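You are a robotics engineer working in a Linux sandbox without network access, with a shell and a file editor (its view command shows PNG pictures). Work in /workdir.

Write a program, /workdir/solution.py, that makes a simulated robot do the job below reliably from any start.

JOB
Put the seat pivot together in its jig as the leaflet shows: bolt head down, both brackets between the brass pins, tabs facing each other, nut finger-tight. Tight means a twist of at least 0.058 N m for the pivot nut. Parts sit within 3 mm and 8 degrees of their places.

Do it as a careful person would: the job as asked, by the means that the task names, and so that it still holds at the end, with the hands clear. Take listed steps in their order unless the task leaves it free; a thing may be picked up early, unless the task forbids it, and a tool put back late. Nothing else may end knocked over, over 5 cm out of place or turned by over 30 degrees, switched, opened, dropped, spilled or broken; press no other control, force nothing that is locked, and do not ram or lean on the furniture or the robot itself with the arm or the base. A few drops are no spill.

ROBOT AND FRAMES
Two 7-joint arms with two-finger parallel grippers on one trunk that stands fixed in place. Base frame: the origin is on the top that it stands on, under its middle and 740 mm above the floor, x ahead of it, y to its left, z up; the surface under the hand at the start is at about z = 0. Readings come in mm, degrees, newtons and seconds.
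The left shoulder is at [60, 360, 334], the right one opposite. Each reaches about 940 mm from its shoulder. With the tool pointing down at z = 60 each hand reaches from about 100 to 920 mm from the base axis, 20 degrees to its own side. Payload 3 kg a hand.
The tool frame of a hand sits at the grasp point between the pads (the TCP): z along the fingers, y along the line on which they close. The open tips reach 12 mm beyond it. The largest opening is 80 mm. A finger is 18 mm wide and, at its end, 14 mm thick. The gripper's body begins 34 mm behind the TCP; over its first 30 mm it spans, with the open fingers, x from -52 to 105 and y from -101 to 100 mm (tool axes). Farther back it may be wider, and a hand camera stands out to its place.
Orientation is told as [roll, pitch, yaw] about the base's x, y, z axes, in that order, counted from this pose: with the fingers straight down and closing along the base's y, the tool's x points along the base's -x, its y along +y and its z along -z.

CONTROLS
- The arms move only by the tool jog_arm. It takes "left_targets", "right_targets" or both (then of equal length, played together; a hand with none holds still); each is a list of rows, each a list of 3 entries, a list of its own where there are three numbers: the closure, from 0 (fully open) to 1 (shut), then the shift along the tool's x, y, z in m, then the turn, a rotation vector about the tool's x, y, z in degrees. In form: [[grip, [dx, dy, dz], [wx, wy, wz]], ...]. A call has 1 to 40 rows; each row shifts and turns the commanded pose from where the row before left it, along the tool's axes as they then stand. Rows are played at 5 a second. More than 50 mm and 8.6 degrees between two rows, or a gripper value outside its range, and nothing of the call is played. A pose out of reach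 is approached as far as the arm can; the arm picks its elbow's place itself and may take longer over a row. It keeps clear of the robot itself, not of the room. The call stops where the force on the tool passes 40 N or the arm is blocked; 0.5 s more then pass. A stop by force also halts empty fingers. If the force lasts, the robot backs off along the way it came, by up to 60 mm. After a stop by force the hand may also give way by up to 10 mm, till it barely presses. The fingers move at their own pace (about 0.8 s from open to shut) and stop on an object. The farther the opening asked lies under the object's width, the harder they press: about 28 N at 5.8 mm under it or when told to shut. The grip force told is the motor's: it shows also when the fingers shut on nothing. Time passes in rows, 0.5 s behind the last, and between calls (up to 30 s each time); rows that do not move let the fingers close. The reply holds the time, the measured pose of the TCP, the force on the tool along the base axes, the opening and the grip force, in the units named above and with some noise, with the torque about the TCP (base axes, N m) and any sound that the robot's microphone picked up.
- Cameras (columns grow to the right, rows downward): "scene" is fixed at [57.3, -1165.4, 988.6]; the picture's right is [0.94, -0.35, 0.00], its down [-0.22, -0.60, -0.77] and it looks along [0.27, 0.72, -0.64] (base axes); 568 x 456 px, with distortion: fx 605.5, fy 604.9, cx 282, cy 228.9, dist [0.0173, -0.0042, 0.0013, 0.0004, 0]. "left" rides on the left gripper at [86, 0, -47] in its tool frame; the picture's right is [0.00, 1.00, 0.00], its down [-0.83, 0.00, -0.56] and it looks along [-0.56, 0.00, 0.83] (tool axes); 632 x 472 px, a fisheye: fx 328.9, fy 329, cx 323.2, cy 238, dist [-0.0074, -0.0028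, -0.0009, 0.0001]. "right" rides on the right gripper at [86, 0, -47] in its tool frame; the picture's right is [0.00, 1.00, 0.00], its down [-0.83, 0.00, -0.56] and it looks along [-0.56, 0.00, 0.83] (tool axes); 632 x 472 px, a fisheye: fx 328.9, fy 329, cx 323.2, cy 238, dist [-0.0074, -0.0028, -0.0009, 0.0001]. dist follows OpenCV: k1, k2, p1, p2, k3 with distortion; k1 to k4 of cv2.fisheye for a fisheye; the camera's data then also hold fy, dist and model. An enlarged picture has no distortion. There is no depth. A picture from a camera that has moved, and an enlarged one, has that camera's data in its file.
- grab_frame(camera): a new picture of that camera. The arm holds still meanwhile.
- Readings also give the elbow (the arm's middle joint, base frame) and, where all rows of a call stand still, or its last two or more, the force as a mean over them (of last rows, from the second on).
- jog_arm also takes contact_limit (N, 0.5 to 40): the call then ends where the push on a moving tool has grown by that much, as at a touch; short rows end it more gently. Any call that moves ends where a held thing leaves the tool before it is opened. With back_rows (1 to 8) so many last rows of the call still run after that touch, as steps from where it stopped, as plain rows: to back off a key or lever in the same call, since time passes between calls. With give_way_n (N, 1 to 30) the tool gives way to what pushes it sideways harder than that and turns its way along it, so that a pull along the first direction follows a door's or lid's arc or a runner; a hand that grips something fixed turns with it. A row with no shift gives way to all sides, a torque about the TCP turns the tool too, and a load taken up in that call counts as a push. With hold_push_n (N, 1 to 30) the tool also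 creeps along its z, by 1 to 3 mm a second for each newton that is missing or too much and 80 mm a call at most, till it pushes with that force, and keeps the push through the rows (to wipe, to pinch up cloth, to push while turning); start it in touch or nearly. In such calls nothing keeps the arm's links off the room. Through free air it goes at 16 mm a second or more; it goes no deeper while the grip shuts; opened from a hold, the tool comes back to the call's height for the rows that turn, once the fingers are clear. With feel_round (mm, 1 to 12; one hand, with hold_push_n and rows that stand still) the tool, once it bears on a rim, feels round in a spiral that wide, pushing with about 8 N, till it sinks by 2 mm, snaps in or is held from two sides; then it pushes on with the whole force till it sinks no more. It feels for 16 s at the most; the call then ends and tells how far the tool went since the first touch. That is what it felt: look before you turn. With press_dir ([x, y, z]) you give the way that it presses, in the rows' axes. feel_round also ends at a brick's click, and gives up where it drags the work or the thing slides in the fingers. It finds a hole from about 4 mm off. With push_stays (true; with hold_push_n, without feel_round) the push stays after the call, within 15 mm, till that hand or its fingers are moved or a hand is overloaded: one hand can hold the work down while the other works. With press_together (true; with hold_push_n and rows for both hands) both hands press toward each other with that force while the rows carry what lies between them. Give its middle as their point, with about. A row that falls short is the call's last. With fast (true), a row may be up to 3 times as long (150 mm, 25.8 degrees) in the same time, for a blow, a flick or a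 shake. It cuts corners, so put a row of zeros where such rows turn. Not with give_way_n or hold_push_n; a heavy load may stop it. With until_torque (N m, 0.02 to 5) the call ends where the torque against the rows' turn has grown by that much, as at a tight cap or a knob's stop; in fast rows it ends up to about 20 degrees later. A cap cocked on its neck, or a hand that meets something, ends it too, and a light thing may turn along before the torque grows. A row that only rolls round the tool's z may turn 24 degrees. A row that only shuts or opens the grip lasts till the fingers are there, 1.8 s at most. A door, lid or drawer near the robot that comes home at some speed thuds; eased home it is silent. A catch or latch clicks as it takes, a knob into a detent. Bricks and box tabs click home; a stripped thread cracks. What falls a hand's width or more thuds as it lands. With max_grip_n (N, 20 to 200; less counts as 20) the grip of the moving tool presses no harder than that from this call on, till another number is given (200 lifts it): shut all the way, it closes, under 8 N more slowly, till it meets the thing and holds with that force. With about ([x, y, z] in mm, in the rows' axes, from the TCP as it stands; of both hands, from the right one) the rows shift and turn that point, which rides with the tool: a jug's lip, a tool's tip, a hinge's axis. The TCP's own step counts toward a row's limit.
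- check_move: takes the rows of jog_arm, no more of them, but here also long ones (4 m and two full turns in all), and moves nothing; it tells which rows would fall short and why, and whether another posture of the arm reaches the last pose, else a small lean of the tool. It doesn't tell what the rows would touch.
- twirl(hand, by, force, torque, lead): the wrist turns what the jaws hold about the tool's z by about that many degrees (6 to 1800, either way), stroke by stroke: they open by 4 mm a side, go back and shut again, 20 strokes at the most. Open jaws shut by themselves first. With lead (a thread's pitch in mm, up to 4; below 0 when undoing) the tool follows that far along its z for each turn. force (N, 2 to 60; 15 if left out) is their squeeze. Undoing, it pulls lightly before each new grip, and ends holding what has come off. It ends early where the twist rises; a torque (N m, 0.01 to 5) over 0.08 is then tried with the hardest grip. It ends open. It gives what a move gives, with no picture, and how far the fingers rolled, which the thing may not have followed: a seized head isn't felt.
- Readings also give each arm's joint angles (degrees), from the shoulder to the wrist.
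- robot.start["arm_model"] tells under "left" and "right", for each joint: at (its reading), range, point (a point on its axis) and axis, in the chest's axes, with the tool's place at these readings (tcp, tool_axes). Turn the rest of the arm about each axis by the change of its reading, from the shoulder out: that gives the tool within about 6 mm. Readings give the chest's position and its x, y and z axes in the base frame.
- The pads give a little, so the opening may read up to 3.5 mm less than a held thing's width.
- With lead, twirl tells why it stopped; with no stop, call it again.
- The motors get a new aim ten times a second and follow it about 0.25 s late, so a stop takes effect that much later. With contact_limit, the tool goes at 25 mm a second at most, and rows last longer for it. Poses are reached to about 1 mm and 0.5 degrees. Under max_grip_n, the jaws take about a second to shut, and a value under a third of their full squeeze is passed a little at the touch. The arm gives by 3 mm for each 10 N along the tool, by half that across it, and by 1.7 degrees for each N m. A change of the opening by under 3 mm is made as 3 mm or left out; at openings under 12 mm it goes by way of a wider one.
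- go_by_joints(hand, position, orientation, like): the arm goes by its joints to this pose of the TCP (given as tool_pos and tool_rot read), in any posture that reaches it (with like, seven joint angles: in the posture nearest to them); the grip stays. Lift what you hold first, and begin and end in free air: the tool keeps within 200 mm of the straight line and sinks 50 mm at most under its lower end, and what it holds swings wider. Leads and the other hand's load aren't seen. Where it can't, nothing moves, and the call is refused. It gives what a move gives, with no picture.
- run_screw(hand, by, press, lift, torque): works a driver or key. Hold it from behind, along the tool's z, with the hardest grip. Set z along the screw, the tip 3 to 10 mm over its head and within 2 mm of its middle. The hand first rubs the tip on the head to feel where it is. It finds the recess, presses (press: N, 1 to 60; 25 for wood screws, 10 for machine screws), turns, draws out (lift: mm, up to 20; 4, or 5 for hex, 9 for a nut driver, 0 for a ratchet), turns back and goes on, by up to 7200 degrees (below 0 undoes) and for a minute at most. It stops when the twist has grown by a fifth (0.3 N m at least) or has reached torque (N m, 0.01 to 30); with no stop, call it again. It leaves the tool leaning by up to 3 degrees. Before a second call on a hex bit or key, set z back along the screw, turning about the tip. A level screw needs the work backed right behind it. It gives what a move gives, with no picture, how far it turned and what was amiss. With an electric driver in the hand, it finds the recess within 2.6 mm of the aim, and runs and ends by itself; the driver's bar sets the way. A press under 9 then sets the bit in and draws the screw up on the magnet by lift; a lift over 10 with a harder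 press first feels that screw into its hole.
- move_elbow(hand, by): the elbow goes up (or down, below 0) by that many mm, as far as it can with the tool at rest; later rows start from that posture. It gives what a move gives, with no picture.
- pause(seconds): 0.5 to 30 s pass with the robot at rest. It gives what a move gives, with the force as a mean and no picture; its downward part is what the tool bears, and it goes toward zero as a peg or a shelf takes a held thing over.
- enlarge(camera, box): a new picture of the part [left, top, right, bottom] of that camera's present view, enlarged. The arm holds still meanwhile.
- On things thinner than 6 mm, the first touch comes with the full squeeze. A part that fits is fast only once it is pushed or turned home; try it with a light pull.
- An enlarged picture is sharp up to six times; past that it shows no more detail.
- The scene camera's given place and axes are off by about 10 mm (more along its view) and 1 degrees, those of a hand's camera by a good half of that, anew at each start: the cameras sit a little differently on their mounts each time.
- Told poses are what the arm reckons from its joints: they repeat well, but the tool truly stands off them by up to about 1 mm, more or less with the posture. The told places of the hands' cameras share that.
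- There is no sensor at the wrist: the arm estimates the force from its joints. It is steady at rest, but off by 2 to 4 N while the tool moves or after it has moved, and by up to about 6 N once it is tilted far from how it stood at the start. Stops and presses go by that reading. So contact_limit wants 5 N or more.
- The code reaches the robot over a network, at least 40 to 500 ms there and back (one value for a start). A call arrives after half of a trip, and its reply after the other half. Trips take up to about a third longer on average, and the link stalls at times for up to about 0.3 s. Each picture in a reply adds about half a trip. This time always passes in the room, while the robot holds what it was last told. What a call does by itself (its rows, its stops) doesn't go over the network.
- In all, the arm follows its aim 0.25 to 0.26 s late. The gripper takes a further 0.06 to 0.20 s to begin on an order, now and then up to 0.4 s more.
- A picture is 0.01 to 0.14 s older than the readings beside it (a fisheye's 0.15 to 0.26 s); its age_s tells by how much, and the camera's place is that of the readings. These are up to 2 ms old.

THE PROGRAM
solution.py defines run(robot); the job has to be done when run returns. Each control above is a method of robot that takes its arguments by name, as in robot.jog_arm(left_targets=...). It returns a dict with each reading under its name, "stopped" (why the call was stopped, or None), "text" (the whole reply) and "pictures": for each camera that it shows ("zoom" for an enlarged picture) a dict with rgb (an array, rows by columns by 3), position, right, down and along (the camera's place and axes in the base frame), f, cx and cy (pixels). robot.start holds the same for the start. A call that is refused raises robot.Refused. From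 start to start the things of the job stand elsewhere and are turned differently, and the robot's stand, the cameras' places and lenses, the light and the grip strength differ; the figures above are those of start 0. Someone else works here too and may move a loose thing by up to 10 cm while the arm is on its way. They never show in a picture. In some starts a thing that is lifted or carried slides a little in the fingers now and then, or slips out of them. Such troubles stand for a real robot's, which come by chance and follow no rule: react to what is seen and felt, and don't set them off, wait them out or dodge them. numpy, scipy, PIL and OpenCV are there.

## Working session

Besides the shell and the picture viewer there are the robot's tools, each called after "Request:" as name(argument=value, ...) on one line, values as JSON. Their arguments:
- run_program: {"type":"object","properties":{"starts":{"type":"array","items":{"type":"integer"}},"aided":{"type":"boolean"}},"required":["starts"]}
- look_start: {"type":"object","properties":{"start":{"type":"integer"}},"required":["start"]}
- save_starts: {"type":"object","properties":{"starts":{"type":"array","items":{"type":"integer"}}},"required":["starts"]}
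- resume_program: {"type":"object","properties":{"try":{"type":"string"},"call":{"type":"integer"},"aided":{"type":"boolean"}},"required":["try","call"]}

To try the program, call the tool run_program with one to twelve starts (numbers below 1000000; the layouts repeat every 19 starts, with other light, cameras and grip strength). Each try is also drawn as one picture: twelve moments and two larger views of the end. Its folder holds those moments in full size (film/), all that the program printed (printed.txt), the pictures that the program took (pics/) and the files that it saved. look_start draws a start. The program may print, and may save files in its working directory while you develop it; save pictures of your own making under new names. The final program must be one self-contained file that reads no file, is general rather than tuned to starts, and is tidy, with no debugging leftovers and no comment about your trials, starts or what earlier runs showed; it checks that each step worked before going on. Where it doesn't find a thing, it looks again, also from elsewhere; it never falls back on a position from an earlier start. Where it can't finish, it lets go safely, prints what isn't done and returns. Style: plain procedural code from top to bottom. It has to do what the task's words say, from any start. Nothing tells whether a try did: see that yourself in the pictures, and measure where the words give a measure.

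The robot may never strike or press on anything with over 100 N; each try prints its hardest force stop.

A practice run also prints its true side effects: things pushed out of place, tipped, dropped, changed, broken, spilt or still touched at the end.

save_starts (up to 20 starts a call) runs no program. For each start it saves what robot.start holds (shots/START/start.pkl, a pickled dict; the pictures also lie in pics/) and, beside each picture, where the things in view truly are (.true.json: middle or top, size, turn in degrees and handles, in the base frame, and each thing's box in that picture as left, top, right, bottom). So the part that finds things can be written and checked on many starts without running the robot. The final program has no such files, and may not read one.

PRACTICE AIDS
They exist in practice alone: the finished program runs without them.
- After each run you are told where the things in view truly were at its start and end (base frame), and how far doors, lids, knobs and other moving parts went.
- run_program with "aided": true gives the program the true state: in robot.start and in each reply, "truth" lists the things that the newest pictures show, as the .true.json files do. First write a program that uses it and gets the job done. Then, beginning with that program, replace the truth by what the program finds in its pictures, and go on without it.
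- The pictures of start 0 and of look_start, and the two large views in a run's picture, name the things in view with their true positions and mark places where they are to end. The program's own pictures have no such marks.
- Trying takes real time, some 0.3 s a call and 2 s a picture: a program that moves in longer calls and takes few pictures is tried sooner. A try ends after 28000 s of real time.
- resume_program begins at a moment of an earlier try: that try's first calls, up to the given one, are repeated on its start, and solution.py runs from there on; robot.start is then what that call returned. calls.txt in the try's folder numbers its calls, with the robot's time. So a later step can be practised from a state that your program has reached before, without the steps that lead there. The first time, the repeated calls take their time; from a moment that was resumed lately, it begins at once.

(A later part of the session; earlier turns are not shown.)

```bash
cd /workdir && cat src/25_move* src/30_cam*
```

```text
# ---------------------------------------------------------------- moving

def command(name, **arguments):
    """Call one of the robot's controls and keep its readings."""
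    try:
        reply = getattr(state.robot, name)(**arguments)
    except state.robot.Refused as refusal:
        raise Refusal("%s was refused: %s" % (name, refusal))
    if "left_tool_pos" in reply:
        state.reading = reply
    return reply


def joints_of(hand):
    return np.array(state.reading[hand + "_joint angles"], float)


def tool_pose(hand):
    roll, pitch, yaw = state.reading[hand + "_tool_rot"]
    return (shift(*state.reading[hand + "_tool_pos"])
            @ turn(z=yaw) @ turn(y=pitch) @ turn(x=roll) @ turn(y=180))


def rows_through(hand, poses, length=45.0):
    rows, start = [], tool_pose(hand)
    for end in poses:
        for pose in steps(start, end, length, 8.0):
            way = inverse(start) @ pose
            rows.append([state.grip[hand], (way[:3, 3] / 1000).tolist(), twist_of(way).tolist()])
            start = pose
    return rows


def play(hand, rows, **options):
    """Play rows of any number. Returns why they were stopped, or None."""
    for i in range(0, len(rows), 40):
        stopped = command("jog_arm", **{hand + "_targets": rows[i:i + 40]}, **options)["stopped"]
        if stopped:
            return stopped
    return None


def still(hand, count=1):
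    return [[state.grip[hand], [0.0] * 3, [0.0] * 3]] * count


def glide(hand, *poses, length=45.0):
    """Move the tool in straight lines through free air."""
    for way in (poses, poses[-1:]):
        stopped = play(hand, rows_through(hand, way, length) + still(hand))
        if stopped:
            break
        if np.linalg.norm(tool_pose(hand)[:3, 3] - poses[-1][:3, 3]) < 4:
            return
    raise Setback("the %s hand did not get there: %s" % (hand, stopped))


def by_joints(hand, joints):
    """Go to a posture in one joint move. Returns False where the robot refuses it."""
    pose = pose_at(hand, joints)
    angles = Rotation.from_matrix((pose @ turn(y=180))[:3, :3]).as_euler("xyz", True)
    try:
        reply = command("go_by_joints", hand=hand, position=pose[:3, 3].tolist(),
                        orientation=angles.tolist(), like=joints.tolist())
    except Refusal:
        note("refused", joints_of(hand), joints, pose[:3, 3])
        return False
    state.bumps += "force" in (reply["stopped"] or "")
    if state.bumps > 1:
        raise GiveUp("the %s arm runs into something" % hand)
    if reply["stopped"] or np.linalg.norm(tool_pose(hand)[:3, 3] - pose[:3, 3]) > 8:
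        raise Setback("the %s arm was stopped: %s" % (hand, reply["stopped"]))
    return True


def follow(hand, end):
    """Keep to the straight joint move to end, in short stretches; jog those that are refused."""
    swing = np.abs(end - joints_of(hand)) * (1, 1, 1, 1, 1, 1, 0.6)
    way = np.linspace(joints_of(hand), end, int(np.ceil(swing.max() / 6 - 0.15)) + 1)[1:]
    while len(way):
        longest = int(np.ceil(len(way) / np.ceil(len(way) / 12)))
        for count in sorted({longest, (longest + 1) // 2, min(longest, 2)}, reverse=True):
            if by_joints(hand, way[count - 1]):
                break
        else:
            glide(hand, *[pose_at(hand, joints) for joints in way[:count]], length=25)
            note("jogged", joints_of(hand) - way[count - 1])
        way = way[count:]


def go_to_posture(hand, goal):
    for end in joint_way(hand, goal):
        follow(hand, end)


def park(hand):
    if np.abs(joints_of(hand) - PARKED)[:6].max() > 15:
        go_to_posture(hand, PARKED)


def travel(hand, *poses):
    """Go to the first pose, in a posture that also passes through the others."""
    park(OTHER[hand])
    cost, goal = best_posture(hand, poses)
    if not np.isfinite(cost):
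        raise Setback("out of the %s arm's reach" % hand)
    go_to_posture(hand, goal)


def set_opening(hand, opening):
    state.grip[hand] = float(np.clip(1 - opening / 80, 0, 1))
    play(hand, still(hand, 2))


def begin(robot):
    state.robot, state.reading = robot, robot.start
    state.grip = dict.fromkeys(HANDS, 0.0)
    state.held = dict.fromkeys(HANDS)
    state.mount = {hand: np.eye(4) for hand in HANDS}
    state.camera_in_tool = {
        hand: inverse(tool_pose(hand)) @ as_view(robot.start["pictures"][hand], hand).told
        for hand in HANDS}
    state.things, state.leads, state.duds, state.lost_at = [], [], [], None
    state.bumps, state.tight = 0, False


# ---------------------------------------------------------------- pictures

def as_view(picture, hand):
    """A picture with what is needed to measure in it."""
    u, _, v = np.linalg.svd(np.array([picture["right"], picture["down"], picture["along"]]).T)
    told = shift(*picture["position"])
    told[:3, :3] = u @ v
    return SimpleNamespace(
        rgb=picture["rgb"], told=told, hand=hand, tool=tool_pose(hand), maps={},
        opening=state.reading[hand + "_finger_gap"], dist=picture.get("dist"),
        focal=np.array([picture["f"], picture.get("fy", picture["f"])]),
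        middle=np.array([picture["cx"], picture["cy"]]))


def camera_of(view):
    return view.told @ state.mount[view.hand]


def project(view, points):
    """Pixels of points that are given in the camera's frame."""
    flat, depth = points[..., :2], points[..., 2:]
    if view.dist is None:
        return flat / np.maximum(depth, 1e-3) * view.focal + view.middle
    angle = np.arctan2(np.linalg.norm(flat, axis=-1, keepdims=True), depth)
    bent = angle * np.polyval(np.r_[view.dist[::-1], 1], angle ** 2)
    return unit(flat) * bent * view.focal + view.middle


def pixels_of(view, points):
    return project(view, carry(inverse(camera_of(view)), points))


def in_frame(view, pixels, margin=4):
    size = np.array(view.rgb.shape[1::-1])
    return ((pixels > margin) & (pixels < size - 1 - margin)).all(-1)


def present_view(hand):
    """The hand camera's lens and place as it now stands, without a new picture."""
    view = as_view(state.robot.start["pictures"][hand], hand)
    view.told = tool_pose(hand) @ state.camera_in_tool[hand]
    return view


def enlarge(hand, box):
    return as_view(command("enlarge", camera=hand, box=box)["pictures"]["zoom"], hand)


def close_up(hand, point, radius):
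    """An enlarged picture of the ball of this radius round point."""
    view = present_view(hand)
    middle = pixels_of(view, point)
    half = radius / np.linalg.norm(point - camera_of(view)[:3, 3]) * view.focal[0]
    low = np.maximum(middle - max(half, 30), 0)
    high = np.minimum(middle + max(half, 30), view.rgb.shape[1::-1])
    if (high - low < 20).any():
        raise Setback("the place to look at is out of the camera's view")
    view = enlarge(hand, [*low.tolist(), *high.tolist()])
    view.target = point
    return view


def viewing_pose(point, yaw, distance, slant, lean=0.0):
    """The tool pose whose camera sees point from this distance, slant degrees off plumb."""
    eye = shift(*point) @ turn(z=yaw) @ turn(y=-slant) @ shift(z=distance)
    return pointing_down(eye[:3, 3], yaw, lean) @ shift(*-CAMERA_PLACE)


def obstruction(eye, point, solids):
    """From 0, where the line of sight keeps well clear of the solids, to 1 where it is cut."""
    line = point + np.linspace(20, np.linalg.norm(eye - point), 60)[:, None] * unit(eye - point)
    return np.clip(1 - distance_to(solids, line).min() / 10, 0, 1)


def go_to_look(hands, point, distance, slant, yaws, leave_out=()):
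    """Bring a hand camera to see point, from the first of the yaws that suits. Returns both."""
    options = []
    for hand in hands:
        points = hand_points(hand, 12)
        for rank, yaw in enumerate(yaws):
            for extra, lean in ((0, 0), (0, -25), (50, 0), (50, -25), (130, -25)):
                pose = viewing_pose(point, yaw, distance + extra, slant, lean)
                if hand_room(points, [pose], obstacles()) > 25:
                    cost, goal = best_posture(hand, [pose])
                    eye = carry(pose, CAMERA_PLACE)
                    cost += 8 * obstruction(eye, point, obstacles(leave_out) + ARM_FEET) ** 2
                    cost += 0.3 * rank + extra / 40 - lean / 50 + 2 * hands.index(hand)
                    options.append((cost, hand, yaw, goal))
                    if cost < 2 + 0.3 * rank:
                        break
            if options and min(option[0] for option in options) < 1.5 + 0.3 * rank:
                break
    for cost, hand, yaw, goal in sorted(options, key=lambda option: option[0])[:4]:
        if np.isfinite(cost):
            try:
                park(OTHER[hand])
                go_to_posture(hand, goal)
                play(hand, still(hand))
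                return hand, yaw
            except Setback as setback:
                print("Trying another view:", setback)
    raise Setback("no place to look from")
```

```bash
cd /workdir && cat src/45_find* src/40_survey*
```

```text
# ---------------------------------------------------------------- finding the parts

ORDER = ["bolt", "lower bracket", "washer", "spacer", "tube", "spacer", "washer",
         "upper bracket", "nut"]
SMALL = ("washer", "spacer", "tube", "nut")
BRACKETS = ("lower bracket", "upper bracket")
BRACKET_MIDDLE = np.array([42.0, 24.0, 0.0])
ENDS_SWAPPED = (on_strip((LEG + BEND_END) / 2) @ turn(y=180)
                @ inverse(on_strip((LEG + BEND_END) / 2)))
FIXED = ("leaflet", "jig", "board", "rest")
YAWS = (0, 40, -40, 80, -80, 120, -120, 180)


def fitted_solids():
    return [solid for thing in state.things if thing.fitted
            for solid in placed(thing.pose, SOLIDS[thing.kind])]


def level_at(x, y):
    """The height of what a small thing would rest on here."""
    levels = np.array([16.0, 10.0, 8.0])
    probes = np.c_[np.tile((x, y), (3, 1)), levels - 1]
    return levels[distance_to(solids_of("jig", "board", "rest"), probes) < 0].max(initial=0.0)


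def resting_poses(kind, level):
    """The ways in which a small part may rest on this level: upright ones, then lying ones."""
    upright = [shift(z=level + HEIGHT[kind] / 2)]
    if kind == "nut":
        upright = [upright[0] @ turn(z=yaw) @ turn(x=flip)
                   for flip in (0, 180) for yaw in range(0, 60, 12)]
    lying = [shift(z=level + RADIUS[kind]) @ turn(z=yaw) @ turn(y=90) for yaw in range(0, 180, 10)]
    return [upright, lying] if kind in ("spacer", "tube") else [upright]


def is_lying(pose):
    return abs(pose[2, 2]) < 0.7


def heading_of(pose):
    """The yaw of a lying part's axis."""
    return np.degrees(np.arctan2(pose[1, 2], pose[0, 2]))


def borrowed(view, kind, pose):
    """The share of a part's edges that, in this view, run along edges of the fixed things."""
    def strokes(edges):
        pixels = pixels_of(view, edges[:, :3])
        return pixels, unit(pixels_of(view, edges[:, :3] + 0.1 * edges[:, 3:6]) - pixels)

    eye = camera_of(view)[:3, 3]
    known = np.vstack([moved_edges(thing.pose, EDGES[thing.kind])
                       for thing in state.things if thing.kind in FIXED or thing.fitted])
    own, own_ways = strokes(facing(moved_edges(pose, EDGES[kind]), eye))
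    other, ways = strokes(facing(known, eye))
    gaps = (own[:, None] - other) * np.linalg.norm(eye - pose[:3, 3]) / view.focal[0]
    along = np.abs((gaps * ways).sum(2)) < 5
    across = np.abs((gaps * ways[:, ::-1] * (1, -1)).sum(2)) < 1.2
    return (along & across & (np.abs(own_ways @ ways.T) > 0.98)).any(1).mean()


def redness(view, kind, pose):
    """How much redder than grey the picture is on the thing's surface."""
    pixels = pixels_of(view, carry(pose, 0.8 * skin(SOLIDS[kind], 4)))
    pixels = pixels[in_frame(view, pixels)].astype(int)
    if not len(pixels):
        return 0.0
    return np.percentile(tone_of(view, 1.0)[pixels[:, 1], pixels[:, 0]] @ (1, -0.5, -0.5), 65)


def sightings_at(views, point, reach, kinds=SMALL, count=1):
    """Which small parts fit the pictures about point: a list of (merit, kind, pose)."""
    eyes = [camera_of(view)[:3, 3] for view in views]
    cell = max(0.25 + 0.25 * len(views), 1.4 * np.linalg.norm(eyes[0] - point) / views[0].focal[0])
    blockers = near_to(solids_of(*FIXED) + fitted_solids(), np.array(eyes + [point]), 30)
    levels = {level_at(*point[:2] + step) for step in arc((0, 0), 4, 0, 270, 4)}
    on_rib = np.linalg.norm(carry(inverse(the("board").pose), point)[:2] - RIBS, axis=1).min() < 20
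    guesses, found = [], []
    for kind in kinds:
        for poses in [poses for level in levels for poses in resting_poses(kind, level)]:
            height = poses[0][2, 3] + (HEIGHT[kind] / 2 if len(poses) == 1 else 0)
            place = eyes[0] + (point - eyes[0]) * (height - eyes[0][2]) / (point[2] - eyes[0][2])
            guesses += [(kind, *guess) for guess in search(
                views, kind, [shift(*place[:2]) @ pose for pose in poses],
                reach + HEIGHT[kind] / 2, cell, count, shift(*place))]
    for kind, score, pose in guesses:
        support, pose = refine(views, kind, pose, (2, 2, 0.5, 0, 0, 6), 1.5 * cell, blockers,
                               shift(*pose[:3, 3]), rounds=7)
        red = redness(views[0], kind, pose)
        wanted = {"tube": red - 0.5, "washer": red - 0.35}.get(kind, 0.25 - red)
        odd = (kind == "nut" and pose[2, 2] < 0) + (on_rib != (kind == "washer"))
        merit = float(support + score + np.clip(2 * wanted, -0.5, 0) - 0.15 * odd)
        if merit > 0.4 and distance_to(blockers, carry(pose, skin(SOLIDS[kind], 6))).min() > -4:
            found.append((merit - 0.7 * borrowed(views[0], kind, pose), kind, pose))
    return sorted(found, key=lambda sighting: -sighting[0])


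def spots(view, middle, reach):
    """Places where a small part may lie, as (strength, point): edges run all ways there."""
    plane = shift(middle[0], middle[1], 12)
    plan, seen = plan_of(view, plane, reach, 1.0)
    pooled = [cv2.GaussianBlur(np.maximum(layer, 0) * seen, (0, 0), 6)
              for layer in edge_maps(plan, seen)]
    strength = np.sort(pooled, 0)[:7].mean(0)
    red = cv2.GaussianBlur(plan @ np.float32((1, -0.5, -0.5)) * seen, (0, 0), 6)
    strength += 0.05 * np.clip(red - 0.55, 0, 1)
    rows, columns = np.nonzero((strength == cv2.dilate(strength, np.ones((11, 11))))
                               & (strength > 0.06))
    points = carry(plane, np.c_[columns - reach, rows - reach, 0 * rows])
    eye = camera_of(view)[:3, 3]
    clear = ~hidden(screens(), eye, points, -2.5)
    return list(zip(strength[rows, columns][clear], points[clear]))


def screens():
    """Known things that look like small parts, or hide them."""
    solids = FIXTURES + ARM_FEET
    solids += solids_of("leaflet", "bolt", *BRACKETS) + fitted_solids()
    solids += placed(the("jig").pose, SOLIDS["jig"][2:] + [post(0, 0, 8, 10, 17)])
    solids += placed(the("rest").pose, SOLIDS["rest"][1:])
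    return solids + placed(the("board").pose, SOLIDS["board"][1:2])


def tilted(pose, leans):
    """A bracket's pose, and the same leaning by each (direction, angle) about its middle."""
    middle = shift(*BRACKET_MIDDLE)
    return [pose] + [pose @ middle @ turn(z=way) @ turn(x=angle) @ turn(z=-way) @ inverse(middle)
                     for way, angle in leans]


def bracket_at(views, kind, pose, reach, spread):
    """The best fit of a bracket within reach of pose and spread degrees of its yaw."""
    middle = carry(pose, BRACKET_MIDDLE)
    cell = max(1.0, 2.5 * np.linalg.norm(camera_of(views[0])[:3, 3] - middle) / views[0].focal[0])
    leans = [(way, angle) for way in range(0, 360, 45) for angle in (17, 32)]
    level = turn(x=180 * (pose[2, 2] < 0)) @ shift(*-BRACKET_MIDDLE)
    poses = [leaning for yaw in yaw_of(pose) + np.arange(-spread, spread + 1, 4)
             for leaning in tilted(shift(*middle) @ turn(z=yaw) @ level, leans)]
    blockers = solids_of("leaflet") + placed(the("rest").pose, SOLIDS["rest"][1::2])
    fits = [refine(views, kind, guess, (5, 5, 12, 10, 10, 5), 2 * cell, blockers,
                   shift(*carry(guess, BRACKET_MIDDLE)), rounds=14)
            for _, guess in [(0, pose)] + search(views[:1], kind, poses, reach, cell, 4)]
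    return max(fits, key=lambda fit: fit[0])


def bracket_sightings(views):
    """Fits of the brackets in pictures from above: a list of (merit, kind, pose)."""
    leans = [(way, angle) for angle, first in ((22, 0), (36, 22)) for way in range(first, 360, 45)]
    outlines = []
    for view in views:
        plane = shift(view.target[0], view.target[1], 22)
        poses = [leaning for yaw in range(0, 360, 6) for leaning in
                 tilted(plane @ turn(z=yaw) @ shift(*-BRACKET_MIDDLE), leans)]
        outlines += [(score, view, pose) for score, pose in search(
            [view], "strip", poses, 200, 3.0, 40, plane, screens=solids_of("leaflet") + ARM_FEET)]
    found, tried = [], []
    for score, view, pose in sorted(outlines, key=lambda outline: -outline[0]):
        middle = carry(pose, BRACKET_MIDDLE)
        if sum(np.linalg.norm(middle - other) < 40 for other in tried) < 2 and len(tried) < 12:
            tried.append(middle)
            for kind in BRACKETS:
                support, fit = bracket_at([view], kind, pose, 12, 8)
                found.append((support + score, kind, fit))
    return found


def lying_bolt(middle, heading, rise=-1.5):
    """The pose of a bolt that lies on a flat of its head, its tip raised by this angle."""
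    return shift(*middle) @ turn(z=heading) @ turn(y=90 - rise) @ turn(z=30) @ shift(z=50)


def lying_bolt_at(views, pose, reach, spread):
    """The best fit of a lying bolt within reach of pose and spread degrees of its line."""
    middle = middle_of("bolt", pose)
    headings = heading_of(pose) + np.arange(-spread, spread + 1, 1.5)
    poses = [lying_bolt(middle, heading + back) for heading in headings for back in (0, 180)]
    cell = 1.5 * cell_for(views[0], middle)
    fits = [refine(views, "bolt", guess, (5, 5, 4, 0, 4, 3), 2 * cell, rounds=14,
                   about=shift(*middle_of("bolt", guess)) @ turn(z=heading_of(guess)))
            for _, guess in [(0, pose)] + search(views[:1], "bolt", poses, reach, cell, 6)]
    return max(fits, key=lambda fit: fit[0])


def bolt_sightings(views):
    """Where the bolt may be, by pictures from above: a list of (merit, kind, pose)."""
    found = [(0.72, "bolt", the("board").pose @ shift(*CUP, 8 + BOLT_LENGTH))]
    for view in views:
        middle = np.r_[view.target[:2], 6.0]
        poses = [lying_bolt(middle, heading) for heading in range(0, 360, 3)]
        for score, pose in search([view], "bolt", poses, 200, 1.6, 10, shift(*middle),
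                                  screens=solids_of("leaflet") + ARM_FEET):
            support, pose = lying_bolt_at([view], pose, 8, 3)
            found.append((support + score - borrowed(view, "bolt", pose), "bolt", pose))
    return found


def is_large(kind, pose):
    return kind in BRACKETS or kind == "bolt" and is_lying(pose)


def middle_of(kind, pose):
    if is_large(kind, pose):
        return carry(pose, BRACKET_MIDDLE if kind in BRACKETS else (0, 0, -50))
    return pose[:3, 3]


def loose(kind):
    return [thing for thing in state.things if thing.kind == kind and not thing.fitted]


def still_wanted(kind):
    return ORDER.count(kind) - sum(thing.kind == kind for thing in state.things)


def known_at(kind, pose, spacing):
    """The loose parts of about this size that are known to lie here."""
    return [thing for thing in state.things if not thing.fitted and thing.kind not in FIXED
            and is_large(thing.kind, thing.pose) == is_large(kind, pose) and np.linalg.norm(
                (middle_of(thing.kind, thing.pose) - middle_of(kind, pose))[:2]) < spacing]


def adopt(sightings, spacing):
    """Note the likeliest of the sightings as parts, as many of each kind as are missing, and
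    keep the others as leads. Places that were searched in vain count for less."""
    leads = [(merit - 0.3 * sum(np.linalg.norm(dud - middle_of(kind, pose)[:2]) < 8
                                for dud in state.duds), kind, pose)
             for merit, kind, pose in sightings]
    for merit, kind, pose in sorted(leads, key=lambda lead: -lead[0]):
        if merit > 0.7 and still_wanted(kind) > 0 and not known_at(kind, pose, spacing):
            add_thing(kind, pose)
    state.leads += [lead for lead in leads if lead[0] > 0.5]


def note_missing(views):
    """Look in pictures from above for the parts whose places are not known."""
    if still_wanted("bolt") > 0:
        adopt(bolt_sightings(views), 20)
    if any(still_wanted(kind) > 0 for kind in BRACKETS):
        adopt(bracket_sightings(views), 40)
    kinds = [kind for kind in SMALL if still_wanted(kind) > 0]
    small = [(camera_of(view)[:3, 3], sighting) for view in views if kinds
             for _, point in spots(view, view.target, 230)
             for sighting in sightings_at([view], point, 5, kinds)]
    adopt([sighting for _, sighting in small if sighting[1] == "tube"], 16)
    adopt([(merit, kind, pose) for eye, (merit, kind, pose) in small if kind != "tube"
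           and not hidden(solids_of("tube"), eye, pose[None, :3, 3], -2)[0]], 16)


def note_parts(views):
    """Replace what is known of the loose parts by what these pictures from above show."""
    state.things = [thing for thing in state.things
                    if thing.fitted or thing.kind in FIXED + ("bolt",)]
    state.leads = []
    note_missing(views)


def look_around(point):
    """Look for a part that has left its place, round that place."""
    point = point * (1, 1, 0)
    hand = go_to_look(hands_for(point), point, 400, 8, YAWS)[0]
    view = close_up(hand, point, 170)
    note_missing([view])
    note("around", view=view, items=[(thing.kind, thing.pose) for thing in state.things if thing.kind in ORDER])


def take_stock(offset):
    """Look the whole table over for the loose parts."""
    views = []
    for hand, y in STATIONS:
        try:
            go_to_station(hand, 330 + offset, y + offset)
        except Setback as setback:
            print("Leaving out a view of the table:", setback)
            continue
        views += [close_up(hand, np.array([x, y + offset, 0.0]), 170) for x in (210, 480)]
    note_parts(views)


def hands_for(point):
    """The hands, the better one for this place first: the nearer, unless it is cramped there."""
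    reach = {hand: np.linalg.norm((point - shoulder_of(hand))[:2]) for hand in HANDS}
    return sorted(HANDS, key=lambda hand: max(reach[hand], 6 * (400 - reach[hand])))


def inspect_large(kind, pose, here):
    """Measure a bracket or the lying bolt from two sides. Returns (kind, pose), or None."""
    middle = middle_of(kind, pose)
    hand, yaw = go_to_look(hands_for(middle), middle, 220, 22, YAWS, here)
    views = [close_up(hand, middle, 80)]
    if kind == "bolt":
        first = lying_bolt_at(views, pose, 15, 9)[1]
    else:
        first = bracket_at(views, kind, pose, 15, 12)[1]
    go_to_look([hand], middle, 220, 32, yaw + np.array([90, -90, 130, -130, 55, -55, 180]), here)
    views.append(close_up(hand, middle, 80))
    if kind == "bolt":
        fits = [(*lying_bolt_at(views, first, 8, 3), kind)]
    else:
        fits = [(*bracket_at(views, each, guess, 6, 4), each)
                for guess in (first, first @ ENDS_SWAPPED) for each in BRACKETS]
    support, pose, kind = max(fits, key=lambda fit: fit[0])
    note(kind, [round(fit[0], 2) for fit in fits], pose[:3, 3], tilt_of(pose), view=views[1], items=[(kind, pose)])
    return (kind, pose) if support > 0.45 else None


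def inspect_bolt(kind, pose, here):
    """Measure the standing bolt. Returns (kind, pose), or None."""
    hand = go_to_look(hands_for(pose[:3, 3]), pose[:3, 3], 185, 22, YAWS, here)[0]
    view = close_up(hand, carry(pose, (0, 0, -8)), 28)
    support, pose = bolt_at(view, pose, 8)
    note("bolt", support, pose[:3, 3], view=view, items=[(kind, pose)])
    return (kind, pose) if support > 0.45 else None


def inspect_small(kind, pose, here):
    """Tell which small part is here, by a second view if it lies on its side or is in doubt.

    Returns (kind, pose), or None.
    """
    middle, radius = pose[:3, 3], 24 + HEIGHT[kind] / 2
    hand, yaw = go_to_look(hands_for(middle), middle, 185, 22, YAWS, here)
    views = [close_up(hand, middle, radius)]
    sightings = sightings_at(views, middle, 10, count=2)
    note("small", [(round(m, 2), k) for m, k, _ in sightings[:3]], middle, view=views[0], items=[s[1:] for s in sightings[:1]])
    if not sightings:
        return None
    merit, kind, pose = sightings[0]
    if merit < 0.95 or is_lying(pose):
        yaws = wrap((heading_of(pose) if is_lying(pose) else yaw + 90)
                    + np.array([0, 180, 30, -30, 210, 150, 60, -60]))
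        go_to_look([hand], middle, 185, 38, yaws, here)
        views.append(close_up(hand, pose[:3, 3], radius))
        merit, kind, pose = (sightings_at(views, pose[:3, 3], 7, count=2) + [(0, kind, pose)])[0]
        note("second", merit, kind, pose[:3, 3], tilt_of(pose), view=views[1], items=[(kind, pose)])
    return (kind, pose) if merit > 0.68 else None


def inspect(kind, pose):
    """Look closely at a place where a part may lie. Returns the part that is there, if any."""
    middle, here = middle_of(kind, pose)[:2], known_at(kind, pose, 14)
    look = inspect_large if is_large(kind, pose) else inspect_small if kind in SMALL else inspect_bolt
    found = look(kind, pose, here)
    for thing in here:
        forget(thing)
    state.leads = [lead for lead in state.leads
                   if np.linalg.norm(middle_of(*lead[1:])[:2] - middle) > 10]
    if found is None:
        state.duds.append(middle)
        return None
    for thing in known_at(*found, 8):
        forget(thing)
    return add_thing(*found)


def facing_plane(view, point):
    """The plane through point that lies square to the camera's line of sight."""
    sight = unit(camera_of(view)[:3, 3] - point)
    side = unit(np.cross(sight, camera_of(view)[:3, 1]))
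    plane = shift(*point)
    plane[:3, :3] = np.c_[side, np.cross(sight, side), sight]
    return plane


def bolt_at(view, pose, reach, blockers=()):
    """The fit of the upright bolt's end near pose."""
    return match(view, "bolt", [pose], pose, reach, (2, 2, 0.4, 0, 0, 0), blockers)


def locate(kind):
    """The next loose part of this kind, seen from nearby."""
    for offset in (0, 45, -45, None):
        tried = []
        while len(tried) < 5:
            leads = sorted((lead for lead in state.leads if lead[1] == kind),
                           key=lambda lead: -lead[0])
            poses = [thing.pose for thing in loose(kind)] + [lead[2] for lead in leads]
            poses = [pose for pose in poses if not any(pose is other for other in tried)]
            if not poses:
                break
            tried.append(poses[0])
            try:
                thing = inspect(kind, poses[0])
                if thing is None and len(tried) == 1:
                    look_around(middle_of(kind, poses[0]))
            except Setback as setback:
                print("Could not look at a %s: %s" % (kind, setback))
                continue
            if thing is not None and thing.kind == kind:
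                return thing
        if offset is not None:
            print("Looking for the %s again" % kind)
            take_stock(offset)
    raise Setback("the %s was not found" % kind)


# ---------------------------------------------------------------- the work place

STATIONS = [("left", 230), ("left", -20), ("right", -250), ("right", -540)]
ON_TABLE = (10, 10, 0, 0, 0, 5)
SOLIDS["unknown"] = [block((380, -500, 0), (790, 200, 270))]


def add_thing(kind, pose):
    state.things.append(SimpleNamespace(kind=kind, pose=pose, fitted=False))
    return state.things[-1]


def forget(thing):
    state.things = [other for other in state.things if other is not thing]


def the(kind):
    return next(thing for thing in state.things if thing.kind == kind)


def solids_of(*kinds):
    return [solid for thing in state.things if thing.kind in kinds
            for solid in placed(thing.pose, SOLIDS[thing.kind])]


def go_to_station(hand, x, y):
    travel(hand, pointing_down((x, y, 440), 0, -28) @ shift(*-CAMERA_PLACE))
    play(hand, still(hand))


def find_fixture(views, kind, ahead, yaws, level, cell):
    """The best fit of a large thing on the table, searched round a point ahead of each view."""
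    found = []
    for view in views:
        middle = shift(*camera_of(view)[:2, 3] + (ahead, 0))
        poses = [middle @ turn(z=yaw) for yaw in yaws]
        for score, pose in search([view], kind, poses, 220, cell, 3, middle @ shift(z=level),
                                  screens=solids_of("leaflet", "jig", "board")):
            support, pose = refine([view], kind, pose, ON_TABLE, 5)
            found.append((support + score, pose))
    return max(found, key=lambda pair: pair[0])


def note_fixtures(wide, closer):
    """Find the leaflet, the jig and the two boards in pictures from above."""
    state.things = []
    pose = find_fixture(wide[1:3], "leaflet", 270, range(-120, -60, 2), 0, 4)[1]
    fits = [refine(wide[1:], "leaflet", pose @ shift(x), ON_TABLE, 8, rounds=7, wobble=3)
            for x in range(-180, 181, 20)]
    add_thing("leaflet", max(fits, key=lambda fit: fit[0])[1])
    add_thing("jig", find_fixture(wide, "jig", 0, range(0, 360, 3), 14, 3)[1])
    for kind in ("board", "rest"):
        pose = find_fixture(wide, kind, 0, range(0, 360, 3), 7, 4)[1]
        fits = [refine(closer, kind, pose @ turn(z=yaw), ON_TABLE, 4, wobble=1) for yaw in (0, 180)]
        note(kind, [round(fit[0], 3) for fit in fits])
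        add_thing(kind, max(fits, key=lambda fit: fit[0])[1])
    add_thing("bolt", the("board").pose @ shift(*CUP, 8 + BOLT_LENGTH))


def survey():
    """Take wide and closer pictures of the table from above."""
    for hand in HANDS:
        raised = shift(z=max(0, 430 - tool_pose(hand)[2, 3])) @ tool_pose(hand)
        glide(hand, raised, shift(x=min(0, 480 - raised[0, 3])) @ raised)
    add_thing("unknown", np.eye(4))
    wide, closer = [], []
    for hand, y in STATIONS:
        go_to_station(hand, 330, y)
        wide.append(enlarge(hand, [105, 21, 535, 451]))
        closer += [close_up(hand, np.array([x, y, 0.0]), 170) for x in (210, 480)]
    return wide, closer


def calibrate(hand):
    """Find how the camera truly sits on the hand, from views of the jig from all round."""
    jig = the("jig")
    marks = np.array([(x, y, PLATE_TOP) for x in (-24, 82) for y in (-24, 66)])
    middle = carry(jig.pose, (25, 15, 25))
    views, sightings = [], []
    for yaw, distance, slant in ((-90, 230, 30), (-30, 330, 12), (30, 210, 35), (90, 230, 30),
                                 (145, 300, 15)):
        try:
            go_to_look([hand], middle, distance, slant, [yaw, yaw - 25, yaw + 25], [jig])
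        except Setback as setback:
            print("Leaving out a view of the jig:", setback)
            continue
        view = close_up(hand, middle, 105)
        poses = [jig.pose @ turn(z=yaw) for yaw in range(-4, 5)]
        pose = search([view], "jig", poses, 30, 1.0, plane=shift(*middle[:2], PLATE_TOP))[0][1]
        support, pose = refine([view], "jig", pose, (8, 8, 8, 1, 1, 2), 3, rounds=16)
        if support > 0.4:
            views.append(view)
            sightings.append(inverse(camera_of(view)) @ pose)
    if len(views) < 3:
        raise Setback("the jig could not be made out with the %s camera" % hand)

    def misses(x):
        pose = jig.pose @ shift(*x[6:8]) @ turn(z=x[8])
        gaps = [carry(view.told @ nudged(np.eye(4), x) @ sighting, marks) - carry(pose, marks)
                for view, sighting in zip(views, sightings)]
        return np.r_[np.ravel(gaps), x[:3] / 6, x[3:6] / 0.7]

    x = least_squares(misses, np.zeros(9), loss="soft_l1").x
    state.mount[hand] = nudged(np.eye(4), x)
    jig.pose = refine(views, "jig", jig.pose @ shift(*x[6:8]) @ turn(z=x[8]), ON_TABLE, 1.0,
                      mount_play=0.5)[1]
```

```bash
cd /workdir && cat src/50_grasp*
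```

```text
# ---------------------------------------------------------------- choosing a grasp
#
# A hold is (drawback, pose of the tool in the part's frame, width between the fingers).

TABLE = [block((-300, -1200, -50), (1200, 1200, 0))]
HOVER = 20.0
SPARES = (8.0, 4.5)


def holds_about(drawback, frame, width, leans, depths, offsets=(0,)):
    """Holds from above the frame: the tool leans, and stands back and aside by so much."""
    return [(drawback + abs(lean) / 25 + 0.5 * rank + abs(offset) / 5,
             frame @ pointing_down((0, 0, 0), 0, lean) @ shift(offset, 0, -depth), width)
            for lean in leans for rank, depth in enumerate(depths) for offset in offsets]


def bracket_holds(kind):
    """Holds across the edges of a bracket's strip and of its tab."""
    holds = []
    for way in (turn(), turn(z=180)):
        for length in np.r_[0:BEND_END + SECOND_LEG:6]:
            curved = np.clip(min(length - LEG + 9, BEND_END + 9 - length), 0, 9)
            bulge = curved ** 2 / 24
            drawback = 0.3 + 0.2 * bulge + 1.0 * (0 < curved < 9) + 1.5 * (length < 15)
            for roll in (0, 10, -10, 20, -20):
                sink = STRIP * np.sin(np.radians(abs(roll)))
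                holds += holds_about(drawback + abs(roll) / 8,
                                     on_strip(length) @ shift(y=bulge / 2) @ turn(x=roll) @ way,
                                     2 * STRIP + bulge, (0, 15, -15, -30, -45),
                                     np.array([4, 7, 9.5, 11]) - sink)
        for length, drawback in ((11, 0.2), (17, 0.2), (22, 0.9)):
            for roll in (0, 10, -10):
                frame = on_strip(BEND_END + SECOND_LEG) @ turn(x=roll) @ way
                frame[:3, 3] = carry(tab_frame(1 if kind == "lower bracket" else -1), (length, 0, 0))
                holds += holds_about(drawback + abs(roll) / 8, frame, 2 * STRIP,
                                     (0, 8, 16, -8, -16, -30, -45),
                                     (0, 4) if kind == "lower bracket" else (0, 4, 8, 12), (0, 3, -3))
    return holds


@cache
def holds_on(kind):
    """The ways to hold a part, the best first."""
    if kind == "bolt":
        holds = holds_about(0, shift(z=-16), 8.0, (0, -20, -45), (0,))
        holds += holds_about(0, shift(z=-16), 8.0, (-70, -82), (0, 6, 9, 10.5))
    elif kind == "nut":
        holds = holds_about(0, shift(z=1), 13.0, (0,), (9.2,), (0, 3, -3))
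    elif kind in BRACKETS:
        holds = bracket_holds(kind)
    elif kind == "tube":
        holds = holds_about(0, shift(z=17), 22.0, (0, 15, -15, -30, -45), (0, 4))
        holds += holds_about(0, shift(z=10), 22.0, (-70, -80, -88), (3, 6, 8.5), (0, 7, -7))
    else:
        depths = (4, 7, 9.5, 11.2) if kind == "washer" else (7.9, 9.5, 11.5, 13.5)
        width = 2 * RADIUS[kind]
        holds = holds_about(0, np.eye(4), width, (0, 15, -15, -30, -45), depths, (0, 4, -4))
        holds += holds_about(0, np.eye(4), width, (-70, -80), (5, 7, 9), (0, 4, -4, 7, -7))
    return sorted(holds, key=lambda hold: hold[0])


def look_alikes(kind, pose):
    """The poses in which the part would look the same as at pose."""
    if kind in BRACKETS:
        return [pose]
    if kind == "nut":
        return [pose @ turn(z=yaw) for yaw in range(30, 390, 60)]
    if tilt_of(pose) > 5:
        pose = pose @ turn(z=-np.degrees(np.arctan2(pose[2, 0], pose[2, 1])) + 90)
    flips = (0,) if kind == "bolt" else (0, 180)
    return [pose @ turn(x=flip) @ turn(z=yaw) for flip in flips for yaw in range(0, 360, 15)]


def seat_at(step):
    """Where the part of this step of the leaflet belongs."""
    if step == 0:
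        return the("jig").pose @ shift(z=POCKET_FLOOR + BOLT_LENGTH)
    below = sum(HEIGHT[kind] for kind in ORDER[1:step])
    return the("jig").pose @ shift(z=PLATE_TOP + below + HEIGHT[ORDER[step]] / 2)


def seat_of(kind):
    """Where the bolt, or else the next part, belongs."""
    return seat_at(ORDER.index(kind, 0 if kind == "bolt" else steps_done()))


def steps_done():
    return sum(thing.fitted for thing in state.things)


def entry_height(kind):
    """How far above its seat the part is when it first meets the pocket or the bolt."""
    if kind == "bolt":
        return PLATE_TOP - POCKET_FLOOR
    return POCKET_FLOOR + BOLT_LENGTH - seat_of(kind)[2, 3] + HEIGHT[kind] / 2


@cache
def hand_skin(opening, margin):
    """Points on the fingers, and on the hand's body grown by margin."""
    body = [(frame, half + margin, radius + margin) for frame, half, radius in HAND_BODY]
    return np.vstack([skin(fingers(opening), 3.5), skin(body, 6.5)])


def backed_off(tool, distance):
    """The tool drawn back along the steepest line that keeps between the fingers."""
    way = unit(UP - tool[:3, 1] * tool[2, 1])
    return shift(*distance * way) @ tool


def ways_to_take(thing, hold, opening, solids):
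    """A list of (drawback, poses from above the part to lifted), for one hold."""
    points = hand_skin(opening, 2)
    itself = placed(thing.pose, SOLIDS[thing.kind])
    ways = []
    for pose in look_alikes(thing.kind, thing.pose):
        tool = pose @ hold
        lean = 180 - tilt_of(tool)
        if lean > 55 or any(hand_room(points[::n], [tool], solids, 2) < 1 for n in (12, 1)):
            continue
        room = hand_room(points, [backed_off(tool, d) for d in (6, 14, 26, 45)], solids, 8)
        if room > 1.2 and hand_room(points, [backed_off(tool, d) for d in (0, 12, 25)], itself) > 1:
            ways.append((2.5 * max(0, 1 - room / 7) + (lean / 40) ** 2,
                         [backed_off(tool, 50), tool, shift(z=45) @ tool]))
    return sorted(ways, key=lambda way: way[0])


def surroundings(thing):
    return near_to(obstacles([thing]) + TABLE, thing.pose[:3, 3], 280)


def ways_to_put(kind, hold, width, margin, seats=None):
    """A list of (drawback, poses from above the jig to where the part is let go)."""
    seat, entry = seat_of(kind), entry_height(kind)
    points, solids = hand_skin(width + 8, margin), obstacles() + TABLE
    may_drop = {"washer": entry - 12, "spacer": entry - 12, "tube": 30, "lower bracket": 40}.get(kind, 0)
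    ways = []
    for pose in seats or look_alikes(kind, seat):
        tool = pose @ hold
        if tilt_of(tool) < 95:
            continue
        heights = np.r_[np.arange(entry + HOVER, 0, -5), 0]
        near = near_to(solids, np.array([carry(shift(z=z) @ tool, points) for z in heights[[0, -1]]]), 12)
        drop, least = np.inf, 10.0
        for z in heights:
            room = hand_room(points, [shift(z=z) @ tool], near, 12)
            if room + 1.5 * (z < 3) < 1 + margin / 2:
                break
            drop, least = z, min(least, room + 10 * (z < max(0, may_drop) + 9))
        if drop > max(0, may_drop):
            continue
        hover = shift(z=heights[0]) @ tool
        target = carry(seat, (0, 0, entry - HEIGHT[kind] / 2)) if kind != "bolt" else carry(
            seat, (0, 0, entry - BOLT_LENGTH))
        hides = obstruction(carry(hover, CAMERA_PLACE), target, solids_of("jig")) > 0
        tight = 1 - least / 10
        ways.append((drop / (12 if kind in BRACKETS else 100) + 2 * hides + 2 * tight, [hover, shift(z=drop) @ tool]))
    return sorted(ways, key=lambda way: way[0])


def easiest(hand, ways, bound=np.inf):
    """The way that has the least drawback for this arm: (drawback, poses)."""
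    best = (np.inf, None)
    ranked = sorted((drawback + np.linalg.norm(twist_of(inverse(turn(y=180)) @ poses[0])) / 400, i)
                    for i, (drawback, poses) in enumerate(ways))
    for drawback, i in ranked:
        if drawback + 1.0 > min(best[0], bound):
            break
        cost = drawback + best_posture(hand, ways[i][1])[0]
        if cost < best[0]:
            best = (cost, ways[i][1])
    return best


def plan_grasp(thing, for_jig):
    """The best grasp: hand, poses, width and opening. It may have to suit the jig as well."""
    best, solids = SimpleNamespace(cost=np.inf), surroundings(thing)
    options = [(drawback + 2 * SPARES.index(spare), hold, width, width + spare)
               for drawback, hold, width in holds_on(thing.kind) for spare in SPARES]
    for drawback, hold, width, opening in sorted(options, key=lambda option: option[0]):
        if drawback + 1.5 > best.cost:
            break
        takes = ways_to_take(thing, hold, opening, solids)
        if not takes or drawback + takes[0][0] + 1.5 > best.cost:
            continue
        puts = ways_to_put(thing.kind, hold, width, 3) if for_jig else [(0, None)]
        if not puts:
            continue
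        for hand, cost in zip(hands_for(thing.pose[:3, 3]), (drawback, drawback + 0.5)):
            take, poses = easiest(hand, takes, best.cost - cost - puts[0][0] - 0.5)
            cost += take
            if poses is not None and for_jig:
                cost += easiest(hand, puts, best.cost - cost)[0]
            if cost < best.cost:
                best = SimpleNamespace(cost=cost, hand=hand, poses=poses, width=width, opening=opening)
    note("grasp cost", best.cost)
    return best if np.isfinite(best.cost) else None


def hemmed_in_later(thing):
    """Whether the growing stack would make this part much harder to grasp than it is now."""
    turn_comes = len(ORDER) - 1 - ORDER[::-1].index(thing.kind)
    stack = [solid for step in range(turn_comes)
             for solid in placed(seat_at(step), SOLIDS[ORDER[step]])]

    def least_drawback(solids):
        best = np.inf
        for drawback, hold, width in holds_on(thing.kind):
            if drawback < best:
                takes = ways_to_take(thing, hold, width + SPARES[0], solids)
                best = min([best] + [drawback + take[0] for take in takes])
        return best

    solids = surroundings(thing)
    return least_drawback(solids + stack) > least_drawback(solids) + 1.5


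def ways_to_set_down(hand):
    """A list of (drawback, poses) that set the held part, as it lay, on the open table."""
    held = state.held[hand]
    tool = held.taken_from @ inverse(held.pose)
    if abs(tilt_of(tool) - tilt_of(held.taken_at)) > 4:
        tool = held.taken_at
    if held.kind == "bolt" and tilt_of(held.taken_from) < 10:
        return [(0, [shift(z=45) @ tool, tool])]
    middle = middle_of(held.kind, tool @ held.pose)
    lowest = min(carry(tool @ held.pose, skin(SOLIDS[held.kind], 3))[:, 2].min(),
                 carry(tool, hand_skin(held.width + 8, 2))[:, 2].min() - 1)
    grid = np.array([(x, y, 5.0) for x in range(260, 561, 30) for y in range(-540, 361, 30)])
    wanted = 110 if held.kind in BRACKETS + ("bolt",) else 65
    gaps = np.minimum(distance_to(obstacles(), grid),
                      distance_to(solids_of("jig", "leaflet"), grid) - 45)
    costs = 8 * np.maximum(1 - gaps / wanted, 0) + np.linalg.norm(grid - middle, axis=1) / 300
    ways = []
    for i in np.argsort(costs)[:5]:
        for yaw in range(0, 360, 45):
            down = shift(*grid[i, :2], -lowest) @ turn(z=yaw) @ shift(*-middle[:2]) @ tool
            if hand_room(hand_points(hand, 6), [down, shift(z=45) @ down], obstacles()) > 12:
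                ways.append((costs[i], [shift(z=45) @ down, down]))
    return ways
```

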